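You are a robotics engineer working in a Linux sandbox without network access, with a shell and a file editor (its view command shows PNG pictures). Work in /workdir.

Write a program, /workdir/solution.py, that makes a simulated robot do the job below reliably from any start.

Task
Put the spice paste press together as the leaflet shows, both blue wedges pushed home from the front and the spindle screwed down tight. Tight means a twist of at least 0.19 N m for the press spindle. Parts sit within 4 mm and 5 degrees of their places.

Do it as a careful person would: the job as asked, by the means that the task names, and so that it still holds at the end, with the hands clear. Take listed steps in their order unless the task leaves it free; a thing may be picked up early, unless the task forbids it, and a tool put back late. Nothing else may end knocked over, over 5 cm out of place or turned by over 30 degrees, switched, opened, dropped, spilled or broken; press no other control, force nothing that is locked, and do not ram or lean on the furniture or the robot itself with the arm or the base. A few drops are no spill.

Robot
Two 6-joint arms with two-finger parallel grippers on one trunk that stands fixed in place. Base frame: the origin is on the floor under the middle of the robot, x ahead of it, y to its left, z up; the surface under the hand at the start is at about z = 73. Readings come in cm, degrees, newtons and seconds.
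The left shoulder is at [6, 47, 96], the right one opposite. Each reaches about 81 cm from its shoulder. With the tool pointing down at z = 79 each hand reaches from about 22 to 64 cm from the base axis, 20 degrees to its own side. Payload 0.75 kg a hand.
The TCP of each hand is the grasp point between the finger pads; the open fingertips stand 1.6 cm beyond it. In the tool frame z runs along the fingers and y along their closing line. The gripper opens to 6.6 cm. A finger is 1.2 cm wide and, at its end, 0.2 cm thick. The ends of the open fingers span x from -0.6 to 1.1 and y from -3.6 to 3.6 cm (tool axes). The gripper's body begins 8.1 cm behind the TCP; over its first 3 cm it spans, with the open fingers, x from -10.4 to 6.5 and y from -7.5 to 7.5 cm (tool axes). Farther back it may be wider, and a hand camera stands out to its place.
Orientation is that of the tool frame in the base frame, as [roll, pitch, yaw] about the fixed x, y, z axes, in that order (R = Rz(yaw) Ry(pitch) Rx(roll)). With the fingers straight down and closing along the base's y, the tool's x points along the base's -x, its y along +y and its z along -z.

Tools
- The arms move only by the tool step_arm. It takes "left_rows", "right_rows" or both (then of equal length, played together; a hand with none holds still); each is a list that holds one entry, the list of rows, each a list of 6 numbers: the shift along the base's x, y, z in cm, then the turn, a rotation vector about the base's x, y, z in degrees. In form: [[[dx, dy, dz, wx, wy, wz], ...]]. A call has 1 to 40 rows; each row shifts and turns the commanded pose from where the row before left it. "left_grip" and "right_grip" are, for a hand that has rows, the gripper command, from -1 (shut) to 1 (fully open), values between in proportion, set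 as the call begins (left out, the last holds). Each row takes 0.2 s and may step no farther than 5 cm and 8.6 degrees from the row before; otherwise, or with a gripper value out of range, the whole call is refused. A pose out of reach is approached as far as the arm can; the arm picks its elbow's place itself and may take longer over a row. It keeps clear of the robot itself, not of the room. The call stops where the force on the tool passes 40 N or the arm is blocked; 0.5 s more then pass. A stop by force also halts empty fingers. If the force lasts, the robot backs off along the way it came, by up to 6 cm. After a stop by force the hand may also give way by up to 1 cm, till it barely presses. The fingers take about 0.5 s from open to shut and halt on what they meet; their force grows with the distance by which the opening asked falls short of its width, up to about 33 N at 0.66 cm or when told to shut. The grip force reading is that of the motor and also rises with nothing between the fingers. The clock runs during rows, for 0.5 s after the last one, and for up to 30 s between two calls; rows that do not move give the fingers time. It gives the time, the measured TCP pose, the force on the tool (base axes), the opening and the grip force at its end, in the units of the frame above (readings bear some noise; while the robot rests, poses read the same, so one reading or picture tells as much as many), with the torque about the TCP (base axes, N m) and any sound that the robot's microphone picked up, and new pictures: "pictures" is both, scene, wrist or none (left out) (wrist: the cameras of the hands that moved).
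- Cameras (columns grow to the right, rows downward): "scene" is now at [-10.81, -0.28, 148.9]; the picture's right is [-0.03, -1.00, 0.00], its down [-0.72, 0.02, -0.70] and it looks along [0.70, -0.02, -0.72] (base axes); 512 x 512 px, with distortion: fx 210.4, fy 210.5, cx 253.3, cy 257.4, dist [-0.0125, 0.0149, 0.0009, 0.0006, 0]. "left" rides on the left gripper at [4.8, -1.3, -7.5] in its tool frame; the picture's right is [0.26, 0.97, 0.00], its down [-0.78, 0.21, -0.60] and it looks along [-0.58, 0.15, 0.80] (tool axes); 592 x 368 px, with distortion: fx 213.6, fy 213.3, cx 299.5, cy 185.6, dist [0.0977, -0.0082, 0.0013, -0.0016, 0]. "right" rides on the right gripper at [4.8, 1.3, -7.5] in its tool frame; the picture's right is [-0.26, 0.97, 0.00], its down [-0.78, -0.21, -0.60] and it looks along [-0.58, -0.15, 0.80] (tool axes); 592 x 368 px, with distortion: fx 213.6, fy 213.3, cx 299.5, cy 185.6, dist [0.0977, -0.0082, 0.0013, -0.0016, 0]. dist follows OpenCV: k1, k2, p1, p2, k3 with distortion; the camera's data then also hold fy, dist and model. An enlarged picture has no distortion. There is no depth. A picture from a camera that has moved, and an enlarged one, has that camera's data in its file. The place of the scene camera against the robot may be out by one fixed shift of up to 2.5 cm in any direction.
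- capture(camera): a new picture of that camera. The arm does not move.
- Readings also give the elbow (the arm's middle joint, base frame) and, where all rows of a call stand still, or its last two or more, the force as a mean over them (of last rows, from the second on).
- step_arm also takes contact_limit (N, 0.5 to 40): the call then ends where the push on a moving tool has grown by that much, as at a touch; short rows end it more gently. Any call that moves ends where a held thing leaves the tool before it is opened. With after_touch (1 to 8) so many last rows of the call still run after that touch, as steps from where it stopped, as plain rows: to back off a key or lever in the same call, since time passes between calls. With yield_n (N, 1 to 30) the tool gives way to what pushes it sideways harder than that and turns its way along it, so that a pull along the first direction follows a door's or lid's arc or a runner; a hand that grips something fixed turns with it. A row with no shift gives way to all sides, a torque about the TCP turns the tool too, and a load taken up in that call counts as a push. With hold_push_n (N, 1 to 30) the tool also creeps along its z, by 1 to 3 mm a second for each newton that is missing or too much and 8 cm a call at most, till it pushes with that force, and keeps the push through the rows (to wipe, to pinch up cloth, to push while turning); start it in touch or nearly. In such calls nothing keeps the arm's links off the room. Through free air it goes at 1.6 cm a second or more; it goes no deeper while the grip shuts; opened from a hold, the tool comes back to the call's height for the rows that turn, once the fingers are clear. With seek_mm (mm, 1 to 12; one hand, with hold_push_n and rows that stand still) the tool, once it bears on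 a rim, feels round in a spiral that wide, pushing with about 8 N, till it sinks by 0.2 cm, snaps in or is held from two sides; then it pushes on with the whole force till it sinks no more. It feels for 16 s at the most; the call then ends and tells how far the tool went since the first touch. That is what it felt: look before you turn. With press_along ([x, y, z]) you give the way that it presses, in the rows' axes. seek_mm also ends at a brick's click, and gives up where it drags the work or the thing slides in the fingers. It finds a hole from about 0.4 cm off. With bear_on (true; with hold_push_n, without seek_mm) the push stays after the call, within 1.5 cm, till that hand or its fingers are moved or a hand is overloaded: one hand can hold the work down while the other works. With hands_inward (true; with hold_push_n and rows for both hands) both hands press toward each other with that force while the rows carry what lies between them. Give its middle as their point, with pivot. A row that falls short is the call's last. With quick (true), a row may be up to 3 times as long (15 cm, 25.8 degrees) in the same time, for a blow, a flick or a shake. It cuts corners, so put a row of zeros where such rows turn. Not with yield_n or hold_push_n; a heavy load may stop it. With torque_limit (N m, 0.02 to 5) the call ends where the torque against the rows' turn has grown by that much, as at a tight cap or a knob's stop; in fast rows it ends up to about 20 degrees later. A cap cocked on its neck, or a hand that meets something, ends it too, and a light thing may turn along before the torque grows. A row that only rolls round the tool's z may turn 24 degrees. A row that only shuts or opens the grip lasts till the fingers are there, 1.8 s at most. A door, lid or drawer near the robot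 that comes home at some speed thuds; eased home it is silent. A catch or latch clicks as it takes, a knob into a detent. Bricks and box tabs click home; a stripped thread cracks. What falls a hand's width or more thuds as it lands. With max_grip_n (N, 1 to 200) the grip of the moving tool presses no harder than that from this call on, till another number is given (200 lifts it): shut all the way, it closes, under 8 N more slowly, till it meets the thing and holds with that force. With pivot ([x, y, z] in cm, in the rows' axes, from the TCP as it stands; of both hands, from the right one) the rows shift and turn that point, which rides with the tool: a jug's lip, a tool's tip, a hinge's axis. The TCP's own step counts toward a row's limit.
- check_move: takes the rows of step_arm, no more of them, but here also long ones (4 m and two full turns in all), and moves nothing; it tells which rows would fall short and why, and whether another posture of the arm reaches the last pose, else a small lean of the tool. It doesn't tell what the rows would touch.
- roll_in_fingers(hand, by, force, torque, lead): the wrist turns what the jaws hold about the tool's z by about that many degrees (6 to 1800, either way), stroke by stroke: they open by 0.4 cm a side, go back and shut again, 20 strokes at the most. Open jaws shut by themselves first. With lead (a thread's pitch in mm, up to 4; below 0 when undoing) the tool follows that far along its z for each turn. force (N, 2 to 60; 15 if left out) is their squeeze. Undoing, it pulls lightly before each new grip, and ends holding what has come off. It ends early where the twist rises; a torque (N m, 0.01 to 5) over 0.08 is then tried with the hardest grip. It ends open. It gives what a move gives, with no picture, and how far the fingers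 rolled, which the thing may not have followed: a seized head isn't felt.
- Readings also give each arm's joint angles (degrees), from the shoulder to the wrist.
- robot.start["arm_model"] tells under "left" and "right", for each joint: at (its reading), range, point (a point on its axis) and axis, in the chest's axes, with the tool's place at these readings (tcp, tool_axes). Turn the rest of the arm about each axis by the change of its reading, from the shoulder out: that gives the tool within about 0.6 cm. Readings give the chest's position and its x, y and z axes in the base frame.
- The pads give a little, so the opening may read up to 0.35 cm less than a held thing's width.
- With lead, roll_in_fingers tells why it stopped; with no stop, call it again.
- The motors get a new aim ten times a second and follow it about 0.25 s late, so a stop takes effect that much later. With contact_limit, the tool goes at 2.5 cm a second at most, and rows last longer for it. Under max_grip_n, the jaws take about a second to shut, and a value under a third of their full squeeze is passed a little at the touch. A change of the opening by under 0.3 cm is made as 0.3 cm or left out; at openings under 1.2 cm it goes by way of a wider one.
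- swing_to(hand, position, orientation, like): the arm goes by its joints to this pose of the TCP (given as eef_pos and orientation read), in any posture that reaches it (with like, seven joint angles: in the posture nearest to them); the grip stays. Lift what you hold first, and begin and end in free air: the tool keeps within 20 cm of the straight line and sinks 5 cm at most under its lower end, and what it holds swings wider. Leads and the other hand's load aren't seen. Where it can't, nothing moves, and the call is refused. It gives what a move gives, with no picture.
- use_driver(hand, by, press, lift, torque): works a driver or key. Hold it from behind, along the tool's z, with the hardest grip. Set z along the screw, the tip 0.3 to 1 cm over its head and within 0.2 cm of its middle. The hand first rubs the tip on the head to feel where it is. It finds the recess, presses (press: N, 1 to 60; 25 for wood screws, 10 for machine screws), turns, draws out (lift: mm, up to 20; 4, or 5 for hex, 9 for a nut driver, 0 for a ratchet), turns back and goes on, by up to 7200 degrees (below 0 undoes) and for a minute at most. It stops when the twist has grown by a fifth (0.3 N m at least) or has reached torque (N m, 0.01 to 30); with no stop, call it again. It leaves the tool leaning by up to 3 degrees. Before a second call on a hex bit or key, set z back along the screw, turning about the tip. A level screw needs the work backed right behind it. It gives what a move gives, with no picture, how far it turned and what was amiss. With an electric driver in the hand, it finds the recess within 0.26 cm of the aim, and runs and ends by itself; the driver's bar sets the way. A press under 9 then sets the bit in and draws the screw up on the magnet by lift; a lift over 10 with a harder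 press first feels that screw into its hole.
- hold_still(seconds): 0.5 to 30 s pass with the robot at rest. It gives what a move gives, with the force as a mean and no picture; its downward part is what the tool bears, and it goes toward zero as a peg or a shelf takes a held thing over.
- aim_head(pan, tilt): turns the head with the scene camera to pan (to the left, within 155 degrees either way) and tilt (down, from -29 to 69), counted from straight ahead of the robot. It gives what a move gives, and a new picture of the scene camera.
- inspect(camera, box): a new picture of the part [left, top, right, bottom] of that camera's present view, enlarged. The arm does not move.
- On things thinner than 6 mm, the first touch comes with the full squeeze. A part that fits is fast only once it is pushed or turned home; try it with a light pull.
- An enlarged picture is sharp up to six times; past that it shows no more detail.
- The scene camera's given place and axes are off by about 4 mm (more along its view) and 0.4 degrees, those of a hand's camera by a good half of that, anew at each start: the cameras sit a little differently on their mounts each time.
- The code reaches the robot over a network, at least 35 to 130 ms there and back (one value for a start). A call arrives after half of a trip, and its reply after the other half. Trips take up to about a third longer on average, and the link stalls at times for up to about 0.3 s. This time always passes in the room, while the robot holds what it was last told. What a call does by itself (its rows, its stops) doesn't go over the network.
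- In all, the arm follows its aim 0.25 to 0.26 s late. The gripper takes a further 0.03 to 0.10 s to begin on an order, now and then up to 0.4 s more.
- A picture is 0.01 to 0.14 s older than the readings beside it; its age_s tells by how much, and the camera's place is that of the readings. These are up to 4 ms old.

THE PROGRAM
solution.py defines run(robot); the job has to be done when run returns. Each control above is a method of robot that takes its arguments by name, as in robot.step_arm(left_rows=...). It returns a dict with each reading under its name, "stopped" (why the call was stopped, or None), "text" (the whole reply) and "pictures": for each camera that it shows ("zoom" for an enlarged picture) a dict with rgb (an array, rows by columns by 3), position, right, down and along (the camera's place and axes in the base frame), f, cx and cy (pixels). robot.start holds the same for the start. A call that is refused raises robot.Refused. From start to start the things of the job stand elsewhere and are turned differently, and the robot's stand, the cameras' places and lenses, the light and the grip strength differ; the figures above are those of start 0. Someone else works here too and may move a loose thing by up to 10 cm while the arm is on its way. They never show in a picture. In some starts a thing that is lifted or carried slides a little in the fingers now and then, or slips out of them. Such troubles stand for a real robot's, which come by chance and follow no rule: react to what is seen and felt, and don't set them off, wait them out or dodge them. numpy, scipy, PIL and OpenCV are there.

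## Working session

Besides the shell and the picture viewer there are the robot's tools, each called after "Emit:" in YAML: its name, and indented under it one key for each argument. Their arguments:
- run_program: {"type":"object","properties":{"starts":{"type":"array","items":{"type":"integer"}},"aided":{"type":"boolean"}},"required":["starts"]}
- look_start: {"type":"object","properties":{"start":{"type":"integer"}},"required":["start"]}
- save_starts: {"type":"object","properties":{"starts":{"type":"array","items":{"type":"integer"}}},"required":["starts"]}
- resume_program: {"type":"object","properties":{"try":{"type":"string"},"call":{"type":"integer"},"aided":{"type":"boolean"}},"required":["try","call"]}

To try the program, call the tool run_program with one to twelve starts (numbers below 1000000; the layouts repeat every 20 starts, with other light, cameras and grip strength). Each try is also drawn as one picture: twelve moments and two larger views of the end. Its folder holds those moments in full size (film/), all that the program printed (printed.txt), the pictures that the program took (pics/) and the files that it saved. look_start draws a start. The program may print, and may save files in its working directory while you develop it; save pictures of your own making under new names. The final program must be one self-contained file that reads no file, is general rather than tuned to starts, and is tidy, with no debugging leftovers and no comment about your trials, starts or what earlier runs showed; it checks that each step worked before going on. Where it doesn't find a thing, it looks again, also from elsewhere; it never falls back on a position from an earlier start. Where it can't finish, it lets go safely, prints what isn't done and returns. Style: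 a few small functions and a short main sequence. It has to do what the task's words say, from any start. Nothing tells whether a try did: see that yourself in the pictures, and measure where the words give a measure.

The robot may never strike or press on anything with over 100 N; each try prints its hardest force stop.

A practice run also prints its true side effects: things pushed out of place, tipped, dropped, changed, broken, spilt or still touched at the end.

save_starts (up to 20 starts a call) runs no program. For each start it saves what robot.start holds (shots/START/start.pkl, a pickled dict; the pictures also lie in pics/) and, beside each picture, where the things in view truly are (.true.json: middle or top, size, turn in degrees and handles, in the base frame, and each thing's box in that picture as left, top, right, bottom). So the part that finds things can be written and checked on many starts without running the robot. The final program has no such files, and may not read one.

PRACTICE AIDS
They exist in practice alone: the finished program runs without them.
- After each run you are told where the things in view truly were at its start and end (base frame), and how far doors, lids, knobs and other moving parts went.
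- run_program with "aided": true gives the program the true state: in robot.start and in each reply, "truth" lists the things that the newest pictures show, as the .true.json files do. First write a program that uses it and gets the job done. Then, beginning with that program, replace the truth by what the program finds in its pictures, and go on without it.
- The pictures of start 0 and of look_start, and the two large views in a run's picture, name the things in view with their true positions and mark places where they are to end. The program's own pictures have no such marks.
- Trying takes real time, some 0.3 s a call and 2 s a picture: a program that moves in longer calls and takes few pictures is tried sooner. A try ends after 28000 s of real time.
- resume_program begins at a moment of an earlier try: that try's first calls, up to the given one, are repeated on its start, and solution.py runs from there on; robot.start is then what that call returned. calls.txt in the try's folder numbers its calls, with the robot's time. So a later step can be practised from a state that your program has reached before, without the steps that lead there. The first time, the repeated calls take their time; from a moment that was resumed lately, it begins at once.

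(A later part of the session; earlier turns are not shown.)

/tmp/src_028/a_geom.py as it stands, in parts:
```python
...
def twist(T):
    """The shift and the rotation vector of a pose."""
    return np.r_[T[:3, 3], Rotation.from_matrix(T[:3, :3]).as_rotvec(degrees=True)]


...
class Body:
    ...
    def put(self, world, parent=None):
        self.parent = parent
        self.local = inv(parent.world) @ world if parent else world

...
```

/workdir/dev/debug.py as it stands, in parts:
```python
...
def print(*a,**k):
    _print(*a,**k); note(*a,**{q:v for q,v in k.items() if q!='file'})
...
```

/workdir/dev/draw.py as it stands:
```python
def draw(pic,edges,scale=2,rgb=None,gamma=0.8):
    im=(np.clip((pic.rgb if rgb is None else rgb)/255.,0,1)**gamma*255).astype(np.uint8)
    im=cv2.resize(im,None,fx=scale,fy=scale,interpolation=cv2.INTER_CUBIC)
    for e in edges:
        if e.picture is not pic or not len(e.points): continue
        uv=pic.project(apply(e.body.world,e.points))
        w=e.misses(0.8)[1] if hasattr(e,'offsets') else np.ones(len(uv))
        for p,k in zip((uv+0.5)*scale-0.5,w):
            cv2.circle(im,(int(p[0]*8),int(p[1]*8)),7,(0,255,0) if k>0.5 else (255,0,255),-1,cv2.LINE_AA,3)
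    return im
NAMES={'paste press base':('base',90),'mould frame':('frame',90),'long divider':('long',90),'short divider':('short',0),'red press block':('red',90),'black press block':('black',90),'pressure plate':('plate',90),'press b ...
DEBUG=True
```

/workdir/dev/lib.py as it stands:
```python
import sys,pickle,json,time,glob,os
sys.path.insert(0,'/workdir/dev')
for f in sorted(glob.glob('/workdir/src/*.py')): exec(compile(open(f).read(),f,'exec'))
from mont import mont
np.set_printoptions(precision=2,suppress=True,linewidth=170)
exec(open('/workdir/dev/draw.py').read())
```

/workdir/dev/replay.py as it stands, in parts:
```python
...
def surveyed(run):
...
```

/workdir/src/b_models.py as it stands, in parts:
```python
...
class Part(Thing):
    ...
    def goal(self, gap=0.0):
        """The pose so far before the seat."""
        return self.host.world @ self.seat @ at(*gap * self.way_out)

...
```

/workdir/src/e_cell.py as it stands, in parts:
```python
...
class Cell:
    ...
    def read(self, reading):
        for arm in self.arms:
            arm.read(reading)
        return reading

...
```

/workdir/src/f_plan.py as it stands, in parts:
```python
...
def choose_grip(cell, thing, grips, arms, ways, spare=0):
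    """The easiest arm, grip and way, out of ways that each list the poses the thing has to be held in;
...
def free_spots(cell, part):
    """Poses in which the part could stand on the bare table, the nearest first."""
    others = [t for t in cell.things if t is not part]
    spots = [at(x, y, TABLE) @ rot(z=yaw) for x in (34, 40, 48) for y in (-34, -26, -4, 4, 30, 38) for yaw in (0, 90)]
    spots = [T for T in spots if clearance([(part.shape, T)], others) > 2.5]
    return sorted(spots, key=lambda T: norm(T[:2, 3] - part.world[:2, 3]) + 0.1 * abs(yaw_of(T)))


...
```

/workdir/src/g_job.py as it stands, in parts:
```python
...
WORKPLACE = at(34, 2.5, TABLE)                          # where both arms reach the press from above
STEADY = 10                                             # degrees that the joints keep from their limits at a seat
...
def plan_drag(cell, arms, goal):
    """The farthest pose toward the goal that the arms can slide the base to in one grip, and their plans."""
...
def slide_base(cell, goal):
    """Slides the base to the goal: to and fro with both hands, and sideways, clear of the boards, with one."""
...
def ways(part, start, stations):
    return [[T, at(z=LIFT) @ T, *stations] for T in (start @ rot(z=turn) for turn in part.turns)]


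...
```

```bash
cd /workdir; cat src/g_job.py; cat dev/t1.py dev/t2.py dev/debug.py dev/build.py dev/ed.py
```

```text
# ---------------------------------------------------------------- the steps

WORKPLACE = at(34, 2.5, TABLE)                          # where both arms reach the press from above
STEADY = 10                                             # degrees that the joints keep from their limits at a seat
KNOB = 4.8                                              # the width of the spindle's knob
PITCH = 0.3                                             # of the spindle's thread
STROKE = 240                                            # degrees
TIGHT = 0.27                                            # N m, with a margin over the twist asked for


def approach(cell, arm, thing, G, width):
    """Brings the open fingers around the thing, looking three times on the way."""
    cell.grip({arm: width + 2.2})
    travel(cell, arm, thing.world @ G @ at(z=-FAR))
    for back in (NEAR, 0, None):
        if agreement(cell.look(arm)[1], cell.riders(thing)) < GOOD - 0.1 * (back is None):
            raise Lost(f"the {thing.name} is not where it was")
        if back is not None:
            cell.reach({arm: thing.world @ G @ at(z=-back)}, within=0.15 + 0.05 * back)


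def withdraw(cell, arms):
    """Eases the hands, opens the fingers and draws the hands back along them until they are clear."""
    cell.move({arm: arm.hand.world for arm in arms}, touching=True)
    cell.grip({arm: arm.width + 1.3 for arm in arms})
    cell.reach({arm: arm.hand.world @ at(z=-1.0) for arm in arms}, within=1, tries=1)
    goals = {}
    for arm in arms:
        poses = [arm.hand.world @ at(z=-back) for back in range(4, 13, 2)]
        goals[arm] = max(poses, key=lambda T: min(room(cell, arm, T), 2) + min(arm.slack(T), 0))
    cell.reach(goals, within=1, tries=2)


def plan_drag(cell, arms, goal):
    """The farthest pose toward the goal that the arms can slide the base to in one grip, and their plans."""
    base = cell.base
    for share in (1, 0.8, 0.6, 0.4):
        end = stepped(base.world, share * step_between(base.world, goal))
        plans = [choose_grip(cell, base, [grip for grip in base.grips if grip[0][1] * arm.shoulder[1] > 0], [arm], [[base.world, end]])
                 for arm in arms]
        if all(plans):
            return end, plans
    raise Failed("no way was found to hold the base")


def drag(cell, arms, goal):
    """Slides the base toward the goal, each of the arms holding the post on its side."""
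    base, holds = cell.base, {}
    goal, plans = plan_drag(cell, arms, goal)
    for arm, G, width, _ in plans:
        approach(cell, arm, base, G, width)
        holds[arm] = G
    cell.grip({arm: 0 for arm in arms})
    try:
        for _ in range(3):
            cell.move({arm: goal @ G for arm, G in holds.items()}, pace=1.5, touching=True)
            DEBUG and note("slid", [(step_between(goal @ G, arm.hand.world), arm.width, cell.robot.force(arm)) for arm, G in holds.items()])
            if all(distance(arm.hand.world, goal @ G) < 1.2 for arm, G in holds.items()):
                break
    finally:
        posts = np.array([apply(arm.hand.world @ inv(G), (0, G[1, 3], 0)) for arm, G in holds.items()])
        across = posts[0] - posts[-1] if len(arms) > 1 else base.world[:3, 1]
        turn = rot(z=np.degrees(np.arctan2(-across[0], across[1])))
        base.put(at(*posts.mean(0)[:2], TABLE) @ turn @ at(y=-np.mean([G[1, 3] for G in holds.values()])))
        withdraw(cell, arms)
    if cell.locate(base, spread(1, 1, 0, 0, 0, 5)) < GOOD:
        raise Lost("the base did not follow the hands")
    DEBUG and note("  base off", step_between(goal, base.world))


def slide_base(cell, goal):
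    """Slides the base to the goal: to and fro with both hands, and sideways, clear of the boards, with one."""
    for _ in range(5):
        way = step_between(cell.base.world, goal)
        if abs(way[1]) > 1.8 and cell.base.world[0, 3] < WORKPLACE[0, 3] + 3:
            arm = max(cell.arms, key=lambda arm: arm.shoulder[1] * way[1])
            drag(cell, [arm], at(y=way[1]) @ cell.base.world)
        elif abs(way[0]) > 2 or abs(way[5]) > 8:
            drag(cell, cell.arms, at(y=-way[1] * (abs(way[1]) > 1.8)) @ goal)
        else:
            return
    raise Failed("the base could not be moved")


def in_hand(arm, T):
    """The tool's pose that puts its load at T."""
    return T @ inv(arm.held.world) @ arm.hand.world


def ways(part, start, stations):
    return [[T, at(z=LIFT) @ T, *stations] for T in (start @ rot(z=turn) for turn in part.turns)]


def pick(cell, part, plan):
    """Takes the part up as planned. Gives the arm."""
    arm, G, width, way = plan
    part.put(way[0])
    for other in cell.arms:
        if other is not arm:
            park(cell, other)
    approach(cell, arm, part, G, width)
    cell.grip({arm: 0})
    DEBUG and note("closed", arm.width, width)
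    if abs(arm.width + 0.1 - width) > 0.4:
        raise Lost(f"the fingers missed the {part.name}")
    arm.held, arm.grasp.local = part, np.eye(4)
    part.put(part.world, arm.grasp)
    cell.reach({arm: at(z=LIFT) @ arm.hand.world}, within=1, tries=2, pace=1.5)
    cell.look(arm)
    return arm


def release(cell, arm, T, host=None):
    arm.held.put(T, host)
    arm.held = None
    withdraw(cell, [arm])


def set_down(cell, arm, spot):
    part = arm.held
    travel(cell, arm, in_hand(arm, at(z=3) @ spot))
    cell.look(arm)
    cell.reach({arm: in_hand(arm, at(z=0.7) @ spot)}, pace=1.5)
    cell.move({arm: in_hand(arm, at(z=-0.5) @ spot)}, pace=0.5, touching=True)
    cell.look(arm)
    release(cell, arm, at(*part.world[:2, 3], TABLE) @ rot(z=yaw_of(part.world)))


def fetch(cell, part):
    """Picks the part up in a grip that suits its seat, if need be after moving it to a better place."""
    seats = [part.goal(gap) for gap in (0, part.entry, part.entry + 3)]
    plan = choose_grip(cell, part, part.grips, cell.arms, ways(part, part.world, seats), STEADY)
    if plan:
        return pick(cell, part, plan)
    for spot in free_spots(cell, part):
        plan = choose_grip(cell, part, part.rough_grips, cell.arms, ways(part, part.world, [spot]))
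        if plan and choose_grip(cell, part, part.grips, cell.arms, ways(part, spot, seats), STEADY):
            set_down(cell, pick(cell, part, plan), spot)
            return fetch(cell, part)
    raise Failed(f"no way was found to hold the {part.name}")


def offset(part, target):
    """How far the part's front is from the target pose: along the way that it comes from, and across."""
    corners = part.shape.corners
    moved = apply(inv(target) @ part.world, corners) - corners
    front = moved[corners @ part.way_out < (corners @ part.way_out).min() + 0.5]
    out = front @ part.way_out
    return out.max(), norm(front - out[:, None] * part.way_out).max()


def align(cell, arm, local, within, tries):
    """Holds the load at a pose that is given from its seat, looking and correcting until it is there."""
    part = arm.held
    for _ in range(tries):
        cell.reach({arm: in_hand(arm, part.goal() @ local)}, within=0.1 + 0.5 * within, tries=3, pace=1.5)
        cell.look(arm, (part.goal() @ local)[:3, 3])
        out, off = offset(part, part.goal() @ local)
        DEBUG and note("  align %s: out %.2f off %.2f" % (local[:3, 3], out, off), twist(inv(part.goal() @ local) @ part.world))
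        if off < within and abs(out) < within + 0.15:
            break


def push(cell, arm, G, poses):
    """Leads the load, held by G, toward poses that are given from its seat, one after the other.
    Gives how far out it is seen to be then."""
    part = arm.held
    for local in poses:
        cell.move({arm: part.goal() @ local @ G}, pace=0.4, touching=True)
    cell.look(arm, part.goal()[:3, 3])
    DEBUG and note("  push %s: out %.2f off %.2f" % (local[:3, 3], *offset(part, part.goal())), twist(inv(part.goal()) @ part.world), cell.robot.force(arm))
    return offset(part, part.goal())[0]


def push_home(cell, arm, out):
    """Pushes the load along its guides in short steps; where it sticks, eases off and leans it another way."""
    part = arm.held
    G = inv(part.world) @ arm.hand.world
    for lean in (0, 0), (0.3, 0.3), (-0.3, -0.3), (0.3, -0.3), (-0.3, 0.3):
        aside = at(*np.insert(lean, abs(part.way_out).argmax(), 0))
        back, before = [out + 0.5] if any(lean) else [], np.inf
        while out < before - 0.35:
            before, out = out, push(cell, arm, G, [aside @ at(*gap * part.way_out) for gap in (*back, out - 1.0)])
            back = []
            if out < part.leeway:
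                return True
    return False


def present(cell, arm, hover):
    """Carries the load to a little above the pose, given from its seat, in which it meets its guides."""
    part = arm.held
    rises = np.arange(2.0, 13)
    tight = [rise for rise in rises if room(cell, arm, in_hand(arm, part.goal() @ at(z=rise) @ hover)) < 1.6]
    top = max(tight, default=rises[0] - 1) + 1
    travel(cell, arm, in_hand(arm, part.goal() @ at(z=top) @ hover))
    cell.look(arm, (part.goal() @ at(z=top) @ hover)[:3, 3])
    for rise in np.linspace(top, 1.2, int(top / 5) + 2)[:-1]:
        align(cell, arm, at(z=rise) @ hover, 0.35, 3)
    align(cell, arm, at(z=0.9) @ hover, 0.25, 2)


def insert(cell, arm):
    """Sets the load into its guides, trying again where it meets their rim, and pushes it home."""
    part = arm.held
    hover, *steps = part.lead_in((inv(part.world) @ arm.hand.world)[:3, 3])
    present(cell, arm, hover)
    try:
        for attempt in range(10):
            aside = at(*0.02 * attempt * apply(rot(z=140 * attempt), Y))
            align(cell, arm, aside @ hover, 0.12, 3)
            out = push(cell, arm, inv(part.world) @ arm.hand.world, [aside @ step for step in steps])
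            if out < part.entry - 0.25 and push_home(cell, arm, out):
                DEBUG and print(f"{part.name[:5]}:{attempt + 1}", end=" ")
                return
            back_out(cell, arm)
        raise Lost(f"the {part.name} did not go in")
    except Lost:
        back_out(cell, arm)
        raise


def back_out(cell, arm):
    part = arm.held
    way = part.goal(part.entry + 0.9)[:3, 3] - part.goal(offset(part, part.goal())[0])[:3, 3]
    cell.move({arm: at(*way) @ arm.hand.world}, pace=1.0, touching=True)


def check_seat(cell, arm, part):
    """Makes sure that the part, now let go, is seen on its seat and not much better beside it."""
    pictures, found = cell.look(arm, part.goal()[:3, 3])
    seated, local = agreement(found, [part]), part.local
    DEBUG and note("  seat %.2f" % seated)
    if seated < GOOD:
        free = best_fit(pictures, [part], cell.things + cell.robot_bodies(), part, ASKEW)
        DEBUG and print("  seat %.2f free %.2f" % (seated, free), twist(inv(part.goal()) @ part.world))
        if free > seated + 0.2 and distance(part.world, part.goal()) > 0.35:
            part.put(part.world)
            raise Lost(f"the {part.name} is not on its seat")
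        part.local = local


def mount(cell, part):
    if part.parent is part.host:
        return
    arm = next((arm for arm in cell.arms if arm.held is part), None) or fetch(cell, part)
    DEBUG and checkpoint(cell, "picked " + part.name)
    insert(cell, arm)
    release(cell, arm, part.goal(), part.host)
    check_seat(cell, arm, part)


def tighten(cell, spindle):
    """Screws the spindle down, stroke by stroke, until it resists with more than the twist asked for."""
    def hold(arm):
        """The upright grip on the knob's flats that leaves the wrist room for a stroke."""
        grips = [at(z=5.9) @ rot(z=yaw + 90) @ rot(y=180) for yaw in spindle.turns]
        return min(grips, key=lambda G: abs(arm.joints_for(spindle.goal() @ G)[5] + STROKE / 2))

    arm = max(cell.arms, key=lambda arm: arm.slack(spindle.goal() @ hold(arm) @ at(z=-FAR)))
    for other in cell.arms:
        if other is not arm:
            park(cell, other)
    approach(cell, arm, spindle, hold(arm), KNOB)
    for stroke in range(12):
        cell.grip({arm: 0})
        start, width = arm.joints, arm.width
        try:
            for k in range(2):
                cell.move({arm: at(z=-0.12) @ arm.hand.world @ rot(z=STROKE / 2)}, straight=False, pace=1.8, touching=True, torque_limit=TIGHT)
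                DEBUG and note("  turned", arm.joints, cell.robot.last[arm.side + "_wrist_torque"], cell.robot.force(arm), arm.width)
        except Lost as stop:
            print(stop, arm.joints - start, cell.robot.last[arm.side + "_wrist_torque"])
            for k in range(4):
                cell.step({arm: [[0, 0, 0, *1.0 * arm.command[:3, 2]], STILL, STILL, STILL, STILL]})
                print(arm.joints[5] - start[5], cell.robot.last[arm.side + "_wrist_torque"])
            break
        finally:
            turned = arm.joints[5] - start[5]
            spindle.seat = spindle.local = spindle.local @ pose(-Z * PITCH * turned / 360, -Z * turned)
        cell.grip({arm: OPEN})
        cell.reach({arm: spindle.goal() @ hold(arm)}, within=0.3, straight=False, pace=4.5)
        cell.look(arm, spindle.world[:3, 3])
        DEBUG and note("stroke", stroke, width, round(turned), twist(spindle.seat), twist(spindle.local))
        cell.reach({arm: spindle.world @ hold(arm)}, within=0.2)
    withdraw(cell, [arm])


def recover(cell):
    """Takes the hands out of the way, with what they still hold, and looks where everything is."""
    for arm in cell.arms:
        if arm.held and arm.width < 0.1:
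            arm.held.put(arm.held.world)
            cell.things.remove(arm.held)
            arm.held = None
        if not arm.held and room(cell, arm, arm.hand.world) < 2:
            withdraw(cell, [arm])
    for arm in cell.arms:
        park(cell, arm)
    cell.review()


def persist(cell, step, *arguments):
    """Does a step; where it goes wrong, looks again and starts it anew."""
    for attempt in range(6):
        try:
            if attempt:
                recover(cell)
            return step(cell, *arguments)
        except Lost as trouble:
            print("Looking again:", trouble)
            DEBUG and checkpoint(cell, "lost", False)
    raise Failed("it went wrong again and again")
@guarded
def run(robot,spy):
    cell=spy[0]=Cell(Spy(robot))
    for arm in cell.arms: park(cell,arm); cell.calibrate(arm)
    cell.survey(); note()
    cell.home=cell.base.world
    checkpoint(cell,'surveyed')
    persist(cell,slide_base,WORKPLACE)
    checkpoint(cell,'slid')
    for part in cell.parts:
        persist(cell,mount,part); checkpoint(cell,'mounted '+part.name)
    persist(cell,tighten,cell.parts[-1]); checkpoint(cell,'tight')
    persist(cell,slide_base,cell.home); checkpoint(cell,'back')
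    for arm in cell.arms: park(cell,arm)
@guarded
def run(robot,spy):
    cell=spy[0]=Cell(Spy(robot))
    for arm in cell.arms: park(cell,arm); cell.calibrate(arm)
    cell.survey(); note()
    cell.home=cell.base.world
    checkpoint(cell,'surveyed')
    persist(cell,slide_base,WORKPLACE)
    checkpoint(cell,'slid')
    for part in cell.parts[-4:]:
        persist(cell,mount,part); checkpoint(cell,'mounted '+part.name)
    persist(cell,tighten,cell.parts[-1]); checkpoint(cell,'tight')
    persist(cell,slide_base,cell.home); checkpoint(cell,'back')
    for arm in cell.arms: park(cell,arm)


# ================= DEV ONLY
import pickle, time, traceback, os, sys
np.set_printoptions(precision=2,suppress=True,linewidth=200)
_print=print
def note(*a,**k):
    with open('log.txt','a') as f: _print(*a,**k,file=f)
def print(*a,**k):
    _print(*a,**k); note(*a,**{q:v for q,v in k.items() if q!='file'})
SPENT={}
class Spy:
    def __init__(s,robot,n=0): s.r=robot; s.start=robot.start; s.n=n; s.Refused=robot.Refused; s.truth=None; s.calls=[]; s.last=robot.start
    def force(s,arm): return next(np.array(r[arm.side+'_force']) for _,_,_,r in s.calls[::-1] if arm.side+'_force' in r)
    def __getattr__(s,name):
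        f=getattr(s.r,name)
        def g(**k):
            t=time.time(); r=f(**k); s.n+=1; SPENT[name]=SPENT.get(name,0)+time.time()-t
            if r.get('truth'): s.truth=r['truth']
            s.calls.append((s.n,name,k,{a:b for a,b in r.items() if a!='pictures'}))
            if r['stopped'] or 'out of reach' in r['text'] or 'sound' in r['text'] or 'heard' in r['text']: note(f'   !! call {s.n} {name}',[l for l in r['text'].split('\n') if not l.startswith(('left_','right_','chest','head','time','left joints','right joints'))])
            s.last=r
            return r
        return g
def arm_text(arm,G,width,way): return f'{arm.side} at {G[:3,3]} x {G[:3,0]} z {G[:3,2]} q {arm.joints_for(way[0]@G).round()} {arm.joints_for(way[min(2,len(way)-1)]@G).round()}'
LOOKS=[0]
def _log(self,arm,pictures,found,before,cov):
    LOOKS[0]+=1
    st=[t for t in self.things if t is not arm.held]
    txt=f'    look@{self.robot.n} {arm.side[0]} '
    for p in pictures:
        f=[e for e in found if e.picture is p]
        txt+=f'[{agreement(f,st):.2f}/{sum(len(e.points) for e in f if e.body is not arm.held)}'+(f' held {agreement(f,[arm.held]):.2f}/{sum(len(e.points) for e in f if e.body is arm.held)}' if arm.held else '')+'] '
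    txt+=f'd{twist(inv(before[arm.hand])@arm.hand.local)} s{np.sqrt(np.diag(cov))[[0,3]]}'
    if arm.held: txt+=f' grasp{twist(arm.grasp.local)}'
    note(txt)
    ims=[draw(p,found,1.5 if k==0 else 552/p.extent[1]) for k,p in enumerate(pictures)]
    h=min(i.shape[0] for i in ims)
    cv2.imwrite(f'look{self.robot.n:04d}.jpg',np.hstack([i[:h] for i in ims])[:,:,::-1])
    CAL.append((arm.side,arm.joints,arm.reported,arm.hand.local,agreement(found)))
CAL=[]
Cell.log=_log
def _plain(cell):
    bodies=[cell.base,*cell.parts,*cell.boards,*cell.stands,*[b for a in cell.arms for b in (a.grasp,a.hand,a.camera)]]
    ix=lambda b: None if b is None else bodies.index(b)
    return dict(n=cell.robot.n,poses=[(b.local,ix(b.parent)) for b in bodies],
      known=[ix(t) for t in cell.things],arms=[(a.errors,a.cov,a.command,(a.trail,a.trail_cov),a.learnt_at,ix(a.held)) for a in cell.arms],
      head=cell.head.local,wide=dict(rgb=cell.wide.rgb.astype(np.uint8),f=cell.wide.focus[0],fy=cell.wide.focus[1],cx=cell.wide.centre[0],cy=cell.wide.centre[1],dist=cell.wide.dist),tc=cell.table_colour,
      back=cell.limits[-1].shape.corners[:,0].min(),home=getattr(cell,'home',None),start={'arm_model':cell.robot.start['arm_model'],'pictures':{k:{a:b for a,b in v.items() if a!='rgb'} for k,v in cell.robot.start['pictures'].items()}})
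def checkpoint(cell,name,quiet=True):
    (note if quiet else print)(f'== {name}: call {cell.robot.n} t={time.time()-T0:.0f}s')
    pickle.dump(_plain(cell),open(f'cp{cell.robot.n:04d}.pkl','wb'))
def restore(robot,path):
    d=pickle.load(open(path,'rb')); spy=Spy(robot,d['n'])
    spy.start={**robot.start,**d['start']}
    if 'left_eef_pos' not in spy.start:
        spy.start={**spy.step_arm(left_rows=[[[0]*6]]),**d['start']}
    cell=Cell(spy)
    bodies=[cell.base,*cell.parts,*cell.boards,*cell.stands,*[b for a in cell.arms for b in (a.grasp,a.hand,a.camera)]]
    for b,(T,p) in zip(bodies,d['poses']): b.local,b.parent=T,None if p is None else bodies[p]
    cell.things=[bodies[i] for i in d['known']]
    for a,v in zip(cell.arms,d['arms']):
        a.errors,a.cov,a.command,tr,a.learnt_at=v[:5]; a.trail,a.trail_cov=tr if len(tr)==2 else (a.trail,a.trail_cov); a.held=None if v[5] is None else bodies[v[5]]; a.read(spy.start)
    cell.head=Body('head',local=d['head']); cell.wide=Picture(d['wide'],cell.head); cell.table_colour=d['tc']; cell.home=d['home']
    cell.limits.append(Body('back',Shape([box((d['back'],150),150,(0,200))],pitch=50)))
    return cell
T0=time.time()
def guarded(main):
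    def run(robot):
        spy=[None]
        try: main(robot,spy)
        except Exception as e: note(traceback.format_exc()); print('EXC',repr(e))
        if spy[0] is not None: pickle.dump((spy[0].robot.calls,CAL),open('calls.pkl','wb'))
        note('real time',round(time.time()-T0),{k:round(v) for k,v in SPENT.items()})
    return run
import glob,sys,re
src=''.join(open(f).read() for f in sorted(glob.glob('/workdir/src/*.py')))
if len(sys.argv)>1:
    src+='\n\n'+open('/workdir/dev/draw.py').read()+open('/workdir/dev/debug.py').read()+open(sys.argv[1]).read()
else:
    src=re.sub(r'^ *DEBUG and .*\n','',src,flags=re.M)
open('/workdir/solution.py','w').write(src); compile(src,'s','exec'); print(len(src.split('\n')),'lines')
def sub(f,a,b):
    f='/workdir/'+f; s=open(f).read(); assert s.count(a)==1,(f,a,s.count(a)); open(f,'w').write(s.replace(a,b))
def between(f,a,b,new):
    """replace from a up to (not including) b; b None = end of file"""
    f='/workdir/'+f; s=open(f).read(); assert s.count(a)==1,(f,a,s.count(a)); i=s.index(a); j=len(s) if b is None else s.index(b,i+1); open(f,'w').write(s[:i]+new+s[j:])
A,B,C,D,E,F,G=('src/'+n+'.py' for n in 'a_geom b_models c_see d_arm e_cell f_plan g_job'.split())
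```

```bash
cd /workdir; for s in 8 9 10 11 12 13 14 15 16 17 18 19; do echo "-- $s"; grep -v "look@" runs/032_start$s/log.txt | cut -c1-260 | head -8; done; cat dev/plan.py dev/replay.py dev/offline.py
```

```text
-- 8
camera left [ 4.93 -1.28 -7.42] 0.51
camera right [ 4.54  1.28 -7.14] 0.51
base 1.21 board 1.58 board 1.57 mould 1.35 spind 1.25 beam 1.39 red b 1.32 red b 1.3 black 1.31 black 1.28 wedge 1.44 wedge 1.42 press 1.14 long  1.25 short 1.15 
== surveyed: call 8 t=89s
real time 89 {'step_arm': 6, 'capture': 1, 'aim_head': 2, 'inspect': 2}
-- 9
camera left [ 4.82 -1.15 -7.19] 0.52
camera right [ 4.51  1.26 -6.84] 0.5
base 1.21 board 1.6 board 1.48 mould 1.33 spind 1.25 beam 1.39 red b 1.33 red b 1.29 black 1.37 black 1.36 wedge 1.43 wedge 1.4 press 1.21 long  1.22 short 1.15 
== surveyed: call 8 t=77s
real time 77 {'step_arm': 5, 'capture': 1, 'aim_head': 2, 'inspect': 1}
-- 10
camera left [ 5.07 -1.3  -7.57] 0.52
camera right [ 4.7   1.45 -7.44] 0.48
base 1.19 board 1.56 board 1.43 mould 1.33 spind 1.28 beam 1.37 red b 1.33 red b 1.26 black 1.34 black 1.3 wedge 1.49 wedge 1.46 press 1.16 long  1.16 short 1.11 
== surveyed: call 9 t=88s
real time 88 {'step_arm': 8, 'capture': 2, 'aim_head': 1, 'inspect': 4}
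-- 11
camera left [ 4.56 -1.06 -7.18] 0.49
camera right [ 4.8   1.12 -7.32] 0.5
base 1.23 board 1.6 board 1.52 mould 1.38 spind 1.3 beam 1.39 red b 1.43 red b 1.35 black 1.35 black 1.33 wedge 1.48 wedge 1.42 press 1.12 long  1.23 short 1.19 
== surveyed: call 8 t=86s
real time 86 {'step_arm': 6, 'capture': 1, 'aim_head': 2, 'inspect': 2}
-- 12
camera left [ 4.95 -1.   -7.49] 0.5
camera right [ 5.07  1.27 -7.35] 0.47
base 1.22 board 1.54 board 1.52 mould 1.34 spind 1.32 beam 1.4 red b 1.37 red b 1.31 black 1.42 black 1.3 wedge 1.5 wedge 1.46 press 1.28 long  1.23 short 1.21 
== surveyed: call 9 t=99s
real time 99 {'step_arm': 7, 'capture': 1, 'aim_head': 2, 'inspect': 2}
-- 13
camera left [ 4.65 -1.04 -7.33] 0.55
camera right [ 4.86  1.07 -7.21] 0.5
base 1.2 board 1.58 board 1.55 mould 1.36 spind 1.26 beam 1.43 red b 1.31 red b 1.31 black 1.33 black 1.33 wedge 1.43 wedge 1.4 press 1.14 long  1.16 short 1.1 
== surveyed: call 8 t=88s
real time 88 {'step_arm': 5, 'capture': 1, 'aim_head': 2, 'inspect': 2}
-- 14
camera left [ 4.72 -1.24 -7.65] 0.51
camera right [ 4.57  1.22 -7.23] 0.49
base 1.2 board 1.55 board 1.54 mould 1.36 spind 1.29 beam 1.37 red b 1.31 red b 1.26 black 1.3 black 1.27 wedge 1.43 wedge 1.42 press 1.23 long  1.23 short 1.21 
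== surveyed: call 8 t=80s
real time 80 {'step_arm': 6, 'capture': 2, 'aim_head': 2, 'inspect': 2}
-- 15
camera left [ 4.7  -1.24 -7.13] 0.51
camera right [ 4.32  1.35 -7.17] 0.46
base 1.23 board 1.62 board 1.61 mould 1.34 spind 1.26 beam 1.39 red b 1.33 red b 1.26 black 1.32 black 1.29 wedge 1.49 wedge 1.43 press 1.19 long  1.21 short 1.19 
== surveyed: call 8 t=98s
real time 98 {'step_arm': 5, 'capture': 1, 'aim_head': 2, 'inspect': 2}
-- 16
camera left [ 4.84 -1.58 -7.63] 0.47
camera right [ 4.88  1.13 -7.6 ] 0.49
base 1.2 board 1.59 board 1.57 mould 1.37 spind 1.29 beam 1.43 red b 1.41 red b 1.36 black 1.3 black 1.27 wedge 1.48 wedge 1.46 press 1.16 long  1.17 short 1.11 
== surveyed: call 8 t=99s
real time 99 {'step_arm': 5, 'capture': 2, 'aim_head': 1, 'inspect': 2}
-- 17
camera left [ 4.47 -1.06 -7.12] 0.52
camera right [ 4.64  1.31 -7.41] 0.52
base 1.22 board 1.59 board 1.48 mould 1.35 spind 1.26 beam 1.32 red b 1.39 red b 1.32 black 1.29 black 1.29 wedge 1.43 wedge 1.43 press 1.12 long  1.19 short 1.13 
== surveyed: call 9 t=80s
real time 80 {'step_arm': 7, 'capture': 1, 'aim_head': 2, 'inspect': 1}
-- 18
camera left [ 4.92 -1.13 -7.55] 0.5
camera right [ 4.95  1.42 -7.59] 0.49
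base 1.19 board 1.49 board 1.46 mould 1.25 spind 1.24 beam 1.36 red b 1.28 red b 1.26 black 1.38 black 1.3 wedge 1.41 wedge 1.37 press 1.17 long  1.15 short 1.17 
== surveyed: call 8 t=63s
real time 63 {'step_arm': 5, 'capture': 2, 'aim_head': 2, 'inspect': 2}
-- 19
camera left [ 4.82 -1.26 -7.18] 0.49
camera right [ 4.67  1.33 -7.59] 0.5
base 1.24 board 1.63 board 1.58 mould 1.4 spind 1.32 beam 1.45 red b 1.36 red b 1.29 black 1.36 black 1.32 wedge 1.45 wedge 1.43 press 1.22 long  1.25 short 1.16 
== surveyed: call 9 t=101s
real time 101 {'step_arm': 6, 'capture': 2, 'aim_head': 2, 'inspect': 2}
exec(open('/workdir/dev/replay.py').read())
def plan_all(cell,work=None):
    work=WORKPLACE if work is None else work
    home=cell.base.world; base=cell.base
    def slide(goal):
        for arm in cell.arms:
            t=time.time(); p=choose_grip(cell,base,[g for g in base.grips if g[0][1]*arm.shoulder[1]>0],[arm],[[base.world,goal]]); print('   ',p is not None,round(time.time()-t,1))
        base.put(goal)
    mid=at(x=work[0,3]-home[0,3])@home
    slide(mid); slide(work)
    for part in cell.parts:
        t=time.time()
        seats=[part.goal(g) for g in (0,part.entry,part.entry+3)]
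        p=choose_grip(cell,part,part.grips,cell.arms,ways(part,part.world,seats),STEADY)
        if not p:
            for spot in free_spots(cell,part):
                p=choose_grip(cell,part,part.rough_grips,cell.arms,ways(part,part.world,[spot]))
                if p and choose_grip(cell,part,part.grips,cell.arms,ways(part,spot,seats),STEADY): print('  via',twist(spot)); break
            else: print('NO WAY',part.name)
        print('   ',round(time.time()-t,1))
        part.put(part.goal(),part.host)
    slide(mid); slide(home)
if __name__=='__main__':
    plan_all(surveyed(sys.argv[1]))
# offline survey from a run's pictures
exec(open('/workdir/dev/offline.py').read())
class Canned:
    Refused=Exception
    def __init__(s,run):
        s.dir=f'/workdir/runs/{run}/pics/'
        fs=sorted(glob.glob(s.dir+'*.png'),key=lambda f:int(os.path.basename(f).split('_')[0]))
        s.zooms=[f for f in fs if 'zoom' in f]; s.scenes=[f for f in fs if 'scene' in f]; s.fs=fs
        s.start=pickle.load(open('/workdir/shots/0/start.pkl','rb')); s.n=0
    def aim_head(s,**k): return {**s.start,'pictures':{'scene':loadpic(s.scenes[1] if os.path.basename(s.scenes[0]).startswith('000') else s.scenes[0])}}
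    def inspect(s,**k): return {'pictures':{'zoom':loadpic(s.zooms.pop(0))}}
def surveyed(run):
    cell=Cell(Canned(run))
    for a in cell.arms: a.read({a.side+'_eef_pos':[24,44*np.sign(a.shoulder[1]),104],a.side+'_orientation':[180,0,180],a.side+'_width':6.6})
    cell.read=lambda r:r
    keep=cell.overview
    def ov(n): cell.pic=keep(n); return cell.pic
    cell.overview=ov
    try: cell.survey()
    except Lost as e: print(e)
    print()
    return cell
exec(open('/workdir/dev/lib.py').read())
exec(open("/workdir/dev/debug.py").read().replace("open(\x27log.txt\x27,\x27a\x27)","open(\x27/dev/null\x27,\x27a\x27)")); note=print=_print
def loadpic(path):
    d=json.load(open(path[:-4]+'.json')); d['rgb']=cv2.imread(path)[:,:,::-1]; return d
class Fake:
    Refused=Exception
    def __init__(s,start): s.start=start
def reading(run,n):
    for k,name,a,r in pickle.load(open(f'/workdir/runs/{run}/calls.pkl','rb'))[0][::-1]:
        if k<=n and 'left_eef_pos' in r: return r
def cell_at(cp,run,n): return restore(Fake(reading(run,n)),cp)
def pic_of(run,n,kind):
    """the picture that call n took"""
    calls=[l.split() for l in open(f'/workdir/runs/{run}/calls.txt')]
    names={'left':'capture','right':'capture','zoom':'inspect'}
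    later=sum(1 for c in calls if c[3]==names[kind] and int(c[0])>n)
    fs=sorted([f for f in glob.glob(f'/workdir/runs/{run}/pics/*.png') if (('zoom' in f)==(kind=='zoom')) and 'scene' not in f],key=lambda f:int(os.path.basename(f).split('_')[0]))
    return loadpic(fs[-1-later])
```

```bash
cd /workdir; cat > dev/plan.py <<'EOF'
exec(open('/workdir/dev/replay.py').read())
def plan_all(cell):
    home=cell.base.world; base=cell.base
    global drag
    def drag(cell,arms,goal):
        t=time.time(); end,plans=plan_drag(cell,arms,goal); print('  drag',[a.side for a in arms],twist(end),round(time.time()-t,1)); base.put(end)
    slide_base(cell,WORKPLACE)
    for part in cell.parts:
        t=time.time()
        seats=[part.goal(g) for g in (0,part.entry,part.entry+3)]
        p=choose_grip(cell,part,part.grips,cell.arms,ways(part,part.world,seats),STEADY)
        if not p:
            for spot in free_spots(cell,part):
                p=choose_grip(cell,part,part.rough_grips,cell.arms,ways(part,part.world,[spot]))
                if p and choose_grip(cell,part,part.grips,cell.arms,ways(part,spot,seats),STEADY): print('  via',twist(spot)); break
            else: print('NO WAY',part.name,twist(part.world))
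        print('   ',round(time.time()-t,1))
        part.put(part.goal(),part.host)
    slide_base(cell,home)
if __name__=='__main__':
    plan_all(surveyed(sys.argv[1]))
EOF
python3 dev/build.py dev/t2.py; (for s in 8 11 14 17 9 10 12 13 15 16 18 19; do python3 dev/plan.py 032_start$s > /tmp/plan_$s.txt 2>&1; done) > /dev/null 2>&1 &
sleep 120; cat /tmp/plan_8.txt | cut -c1-200
```

```text
1525 lines
base 1.21 board 1.58 board 1.57 mould 1.35 spind 1.25 beam 1.39 red b 1.32 red b 1.3 black 1.31 black 1.28 wedge 1.44 wedge 1.42 press 1.14 long  1.25 short 1.15 
grip base left at [ 0.3  10.    5.47] x [-0.87  0.   -0.5 ] z [ 0.5   0.   -0.87] q [-41.  54.  63.  28.  44. -58.] [ -62.   30.  111.   50.   35. -103.] cost 0.60
grip base right at [  0.3  -10.     6.88] x [-0.87  0.   -0.5 ] z [ 0.5   0.   -0.87] q [ 43.  55.  56. -27.  49.  57.] [ 65.  34.  99. -43.  42.  96.] cost 0.74
  drag ['left', 'right'] [34.   2.5 73.   0.  -0.  -0. ] 0.3
grip mould frame left at [-4.8   2.85  3.2 ] x [ 0. -1.  0.] z [ 0.  0. -1.] q [ -7.  63.  41.   0.  76. -97.] [ -61.   37.   87.   -0.   56. -151.] cost 0.92
    0.6
grip long divider left at [ 0.   -2.75  3.8 ] x [0. 1. 0.] z [ 0.  0. -1.] q [ -8.  50.  66.  -0.  64. -98.] [-59.  50.  60.  -0.  69.  31.] cost 0.70
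    0.8
grip short divider left at [2.45 0.   3.8 ] x [-1.  0.  0.] z [ 0.  0. -1.] q [ -9.  40.  86.   0.  54. -99.] [-56.  48.  65.  -0.  67. -56.] cost 0.76
    1.1
grip red block right at [0.   0.34 4.69] x [ 0.   -0.97 -0.26] z [ 0.    0.26 -0.97] q [ 32.  45.  76. -12.  48.  44.] [ 58.  55.  51.   9.  62. -36.] cost 1.91
    0.4
grip red block right at [ 0.   -0.35  4.55] x [0.   0.99 0.13] z [ 0.    0.13 -0.99] q [13. 44. 76.  3. 67. 17.] [ 63.  53.  54.   4.  67. 152.] cost 1.61
    0.4
grip black block right at [ 0.   -0.35  4.6 ] x [0. 1. 0.] z [ 0.  0. -1.] q [ 6. 37. 90. -0. 53. 10.] [ 56.  49.  61.   0.  70. 146.] cost 1.39
    0.3
grip black block right at [ 0.   -0.35  4.6 ] x [0. 1. 0.] z [ 0.  0. -1.] q [22. 45. 74.  0. 61. 27.] [ 61.  44.  71.   0.  65. 151.] cost 1.39
    0.6
grip pressure plate right at [0.28 0.   2.64] x [-0.79  0.    0.61] z [-0.61  0.   -0.79] q [  16.   56.   65.  -30.   27. -136.] [16. 48. 85.  9. 84. 11.] cost 1.20
grip pressure plate right at [ 0.   -0.35  2.85] x [0. 1. 0.] z [ 0.  0. -1.] q [ 20.  27. 118.   0.  36. 110.] [ 60.  52.  50.   0.  78. 150.] cost 0.30
  via [ 40. -34.  73.   0.   0.   0.]
    0.4
grip beam right at [ 0.   -0.35  2.3 ] x [0. 1. 0.] z [ 0.  0. -1.] q [ 15.  61.  48.  -0.  72. 110.] [ 60.  50.  48.   0.  82. 150.] cost 2.07
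    0.3
grip wedge left at [-1.68  0.    2.33] x [-0.92  0.   -0.38] z [ 0.38  0.   -0.92] q [-29.  42.  89.  21.  31. -46.] [-71.  54.  40.  22.  79. -74.] cost 2.15
    0.3
grip wedge left at [-2.35  0.    2.2 ] x [1. 0. 0.] z [ 0.  0. -1.] q [-30.  56.  57.   0.  67. 149.] [-53.  21.  96.  -0.  63. 127.] cost 1.82
    0.4
grip spindle left at [ 0.   -0.28  6.61] x [ 0.    0.79 -0.61] z [ 0.   -0.61 -0.79] q [-21.  57.  53. -11.  33.  17.] [-49.  22.  97. -40.  38.  68.] cost 1.03
    0.2
grip base left at [0.   9.82 5.6 ] x [ 0.    0.5  -0.87] z [ 0.   -0.87 -0.5 ] q [ -32.   36.  123. -109.   51.  158.] [-20.  61.  62. -73.  58. 113.] cost 1.93
grip base right at [ 0.   -9.82  5.6 ] x [ 0.   -0.5  -0.87] z [ 0.    0.87 -0.5 ] q [  39.   38.  117.  113.   47. -154.] [  22.   63.   59.   73.   57. -111.] cost 2.08
  drag ['left', 'right'] [56.77  1.07 73.    0.   -0.   -0.04] 1.4
```

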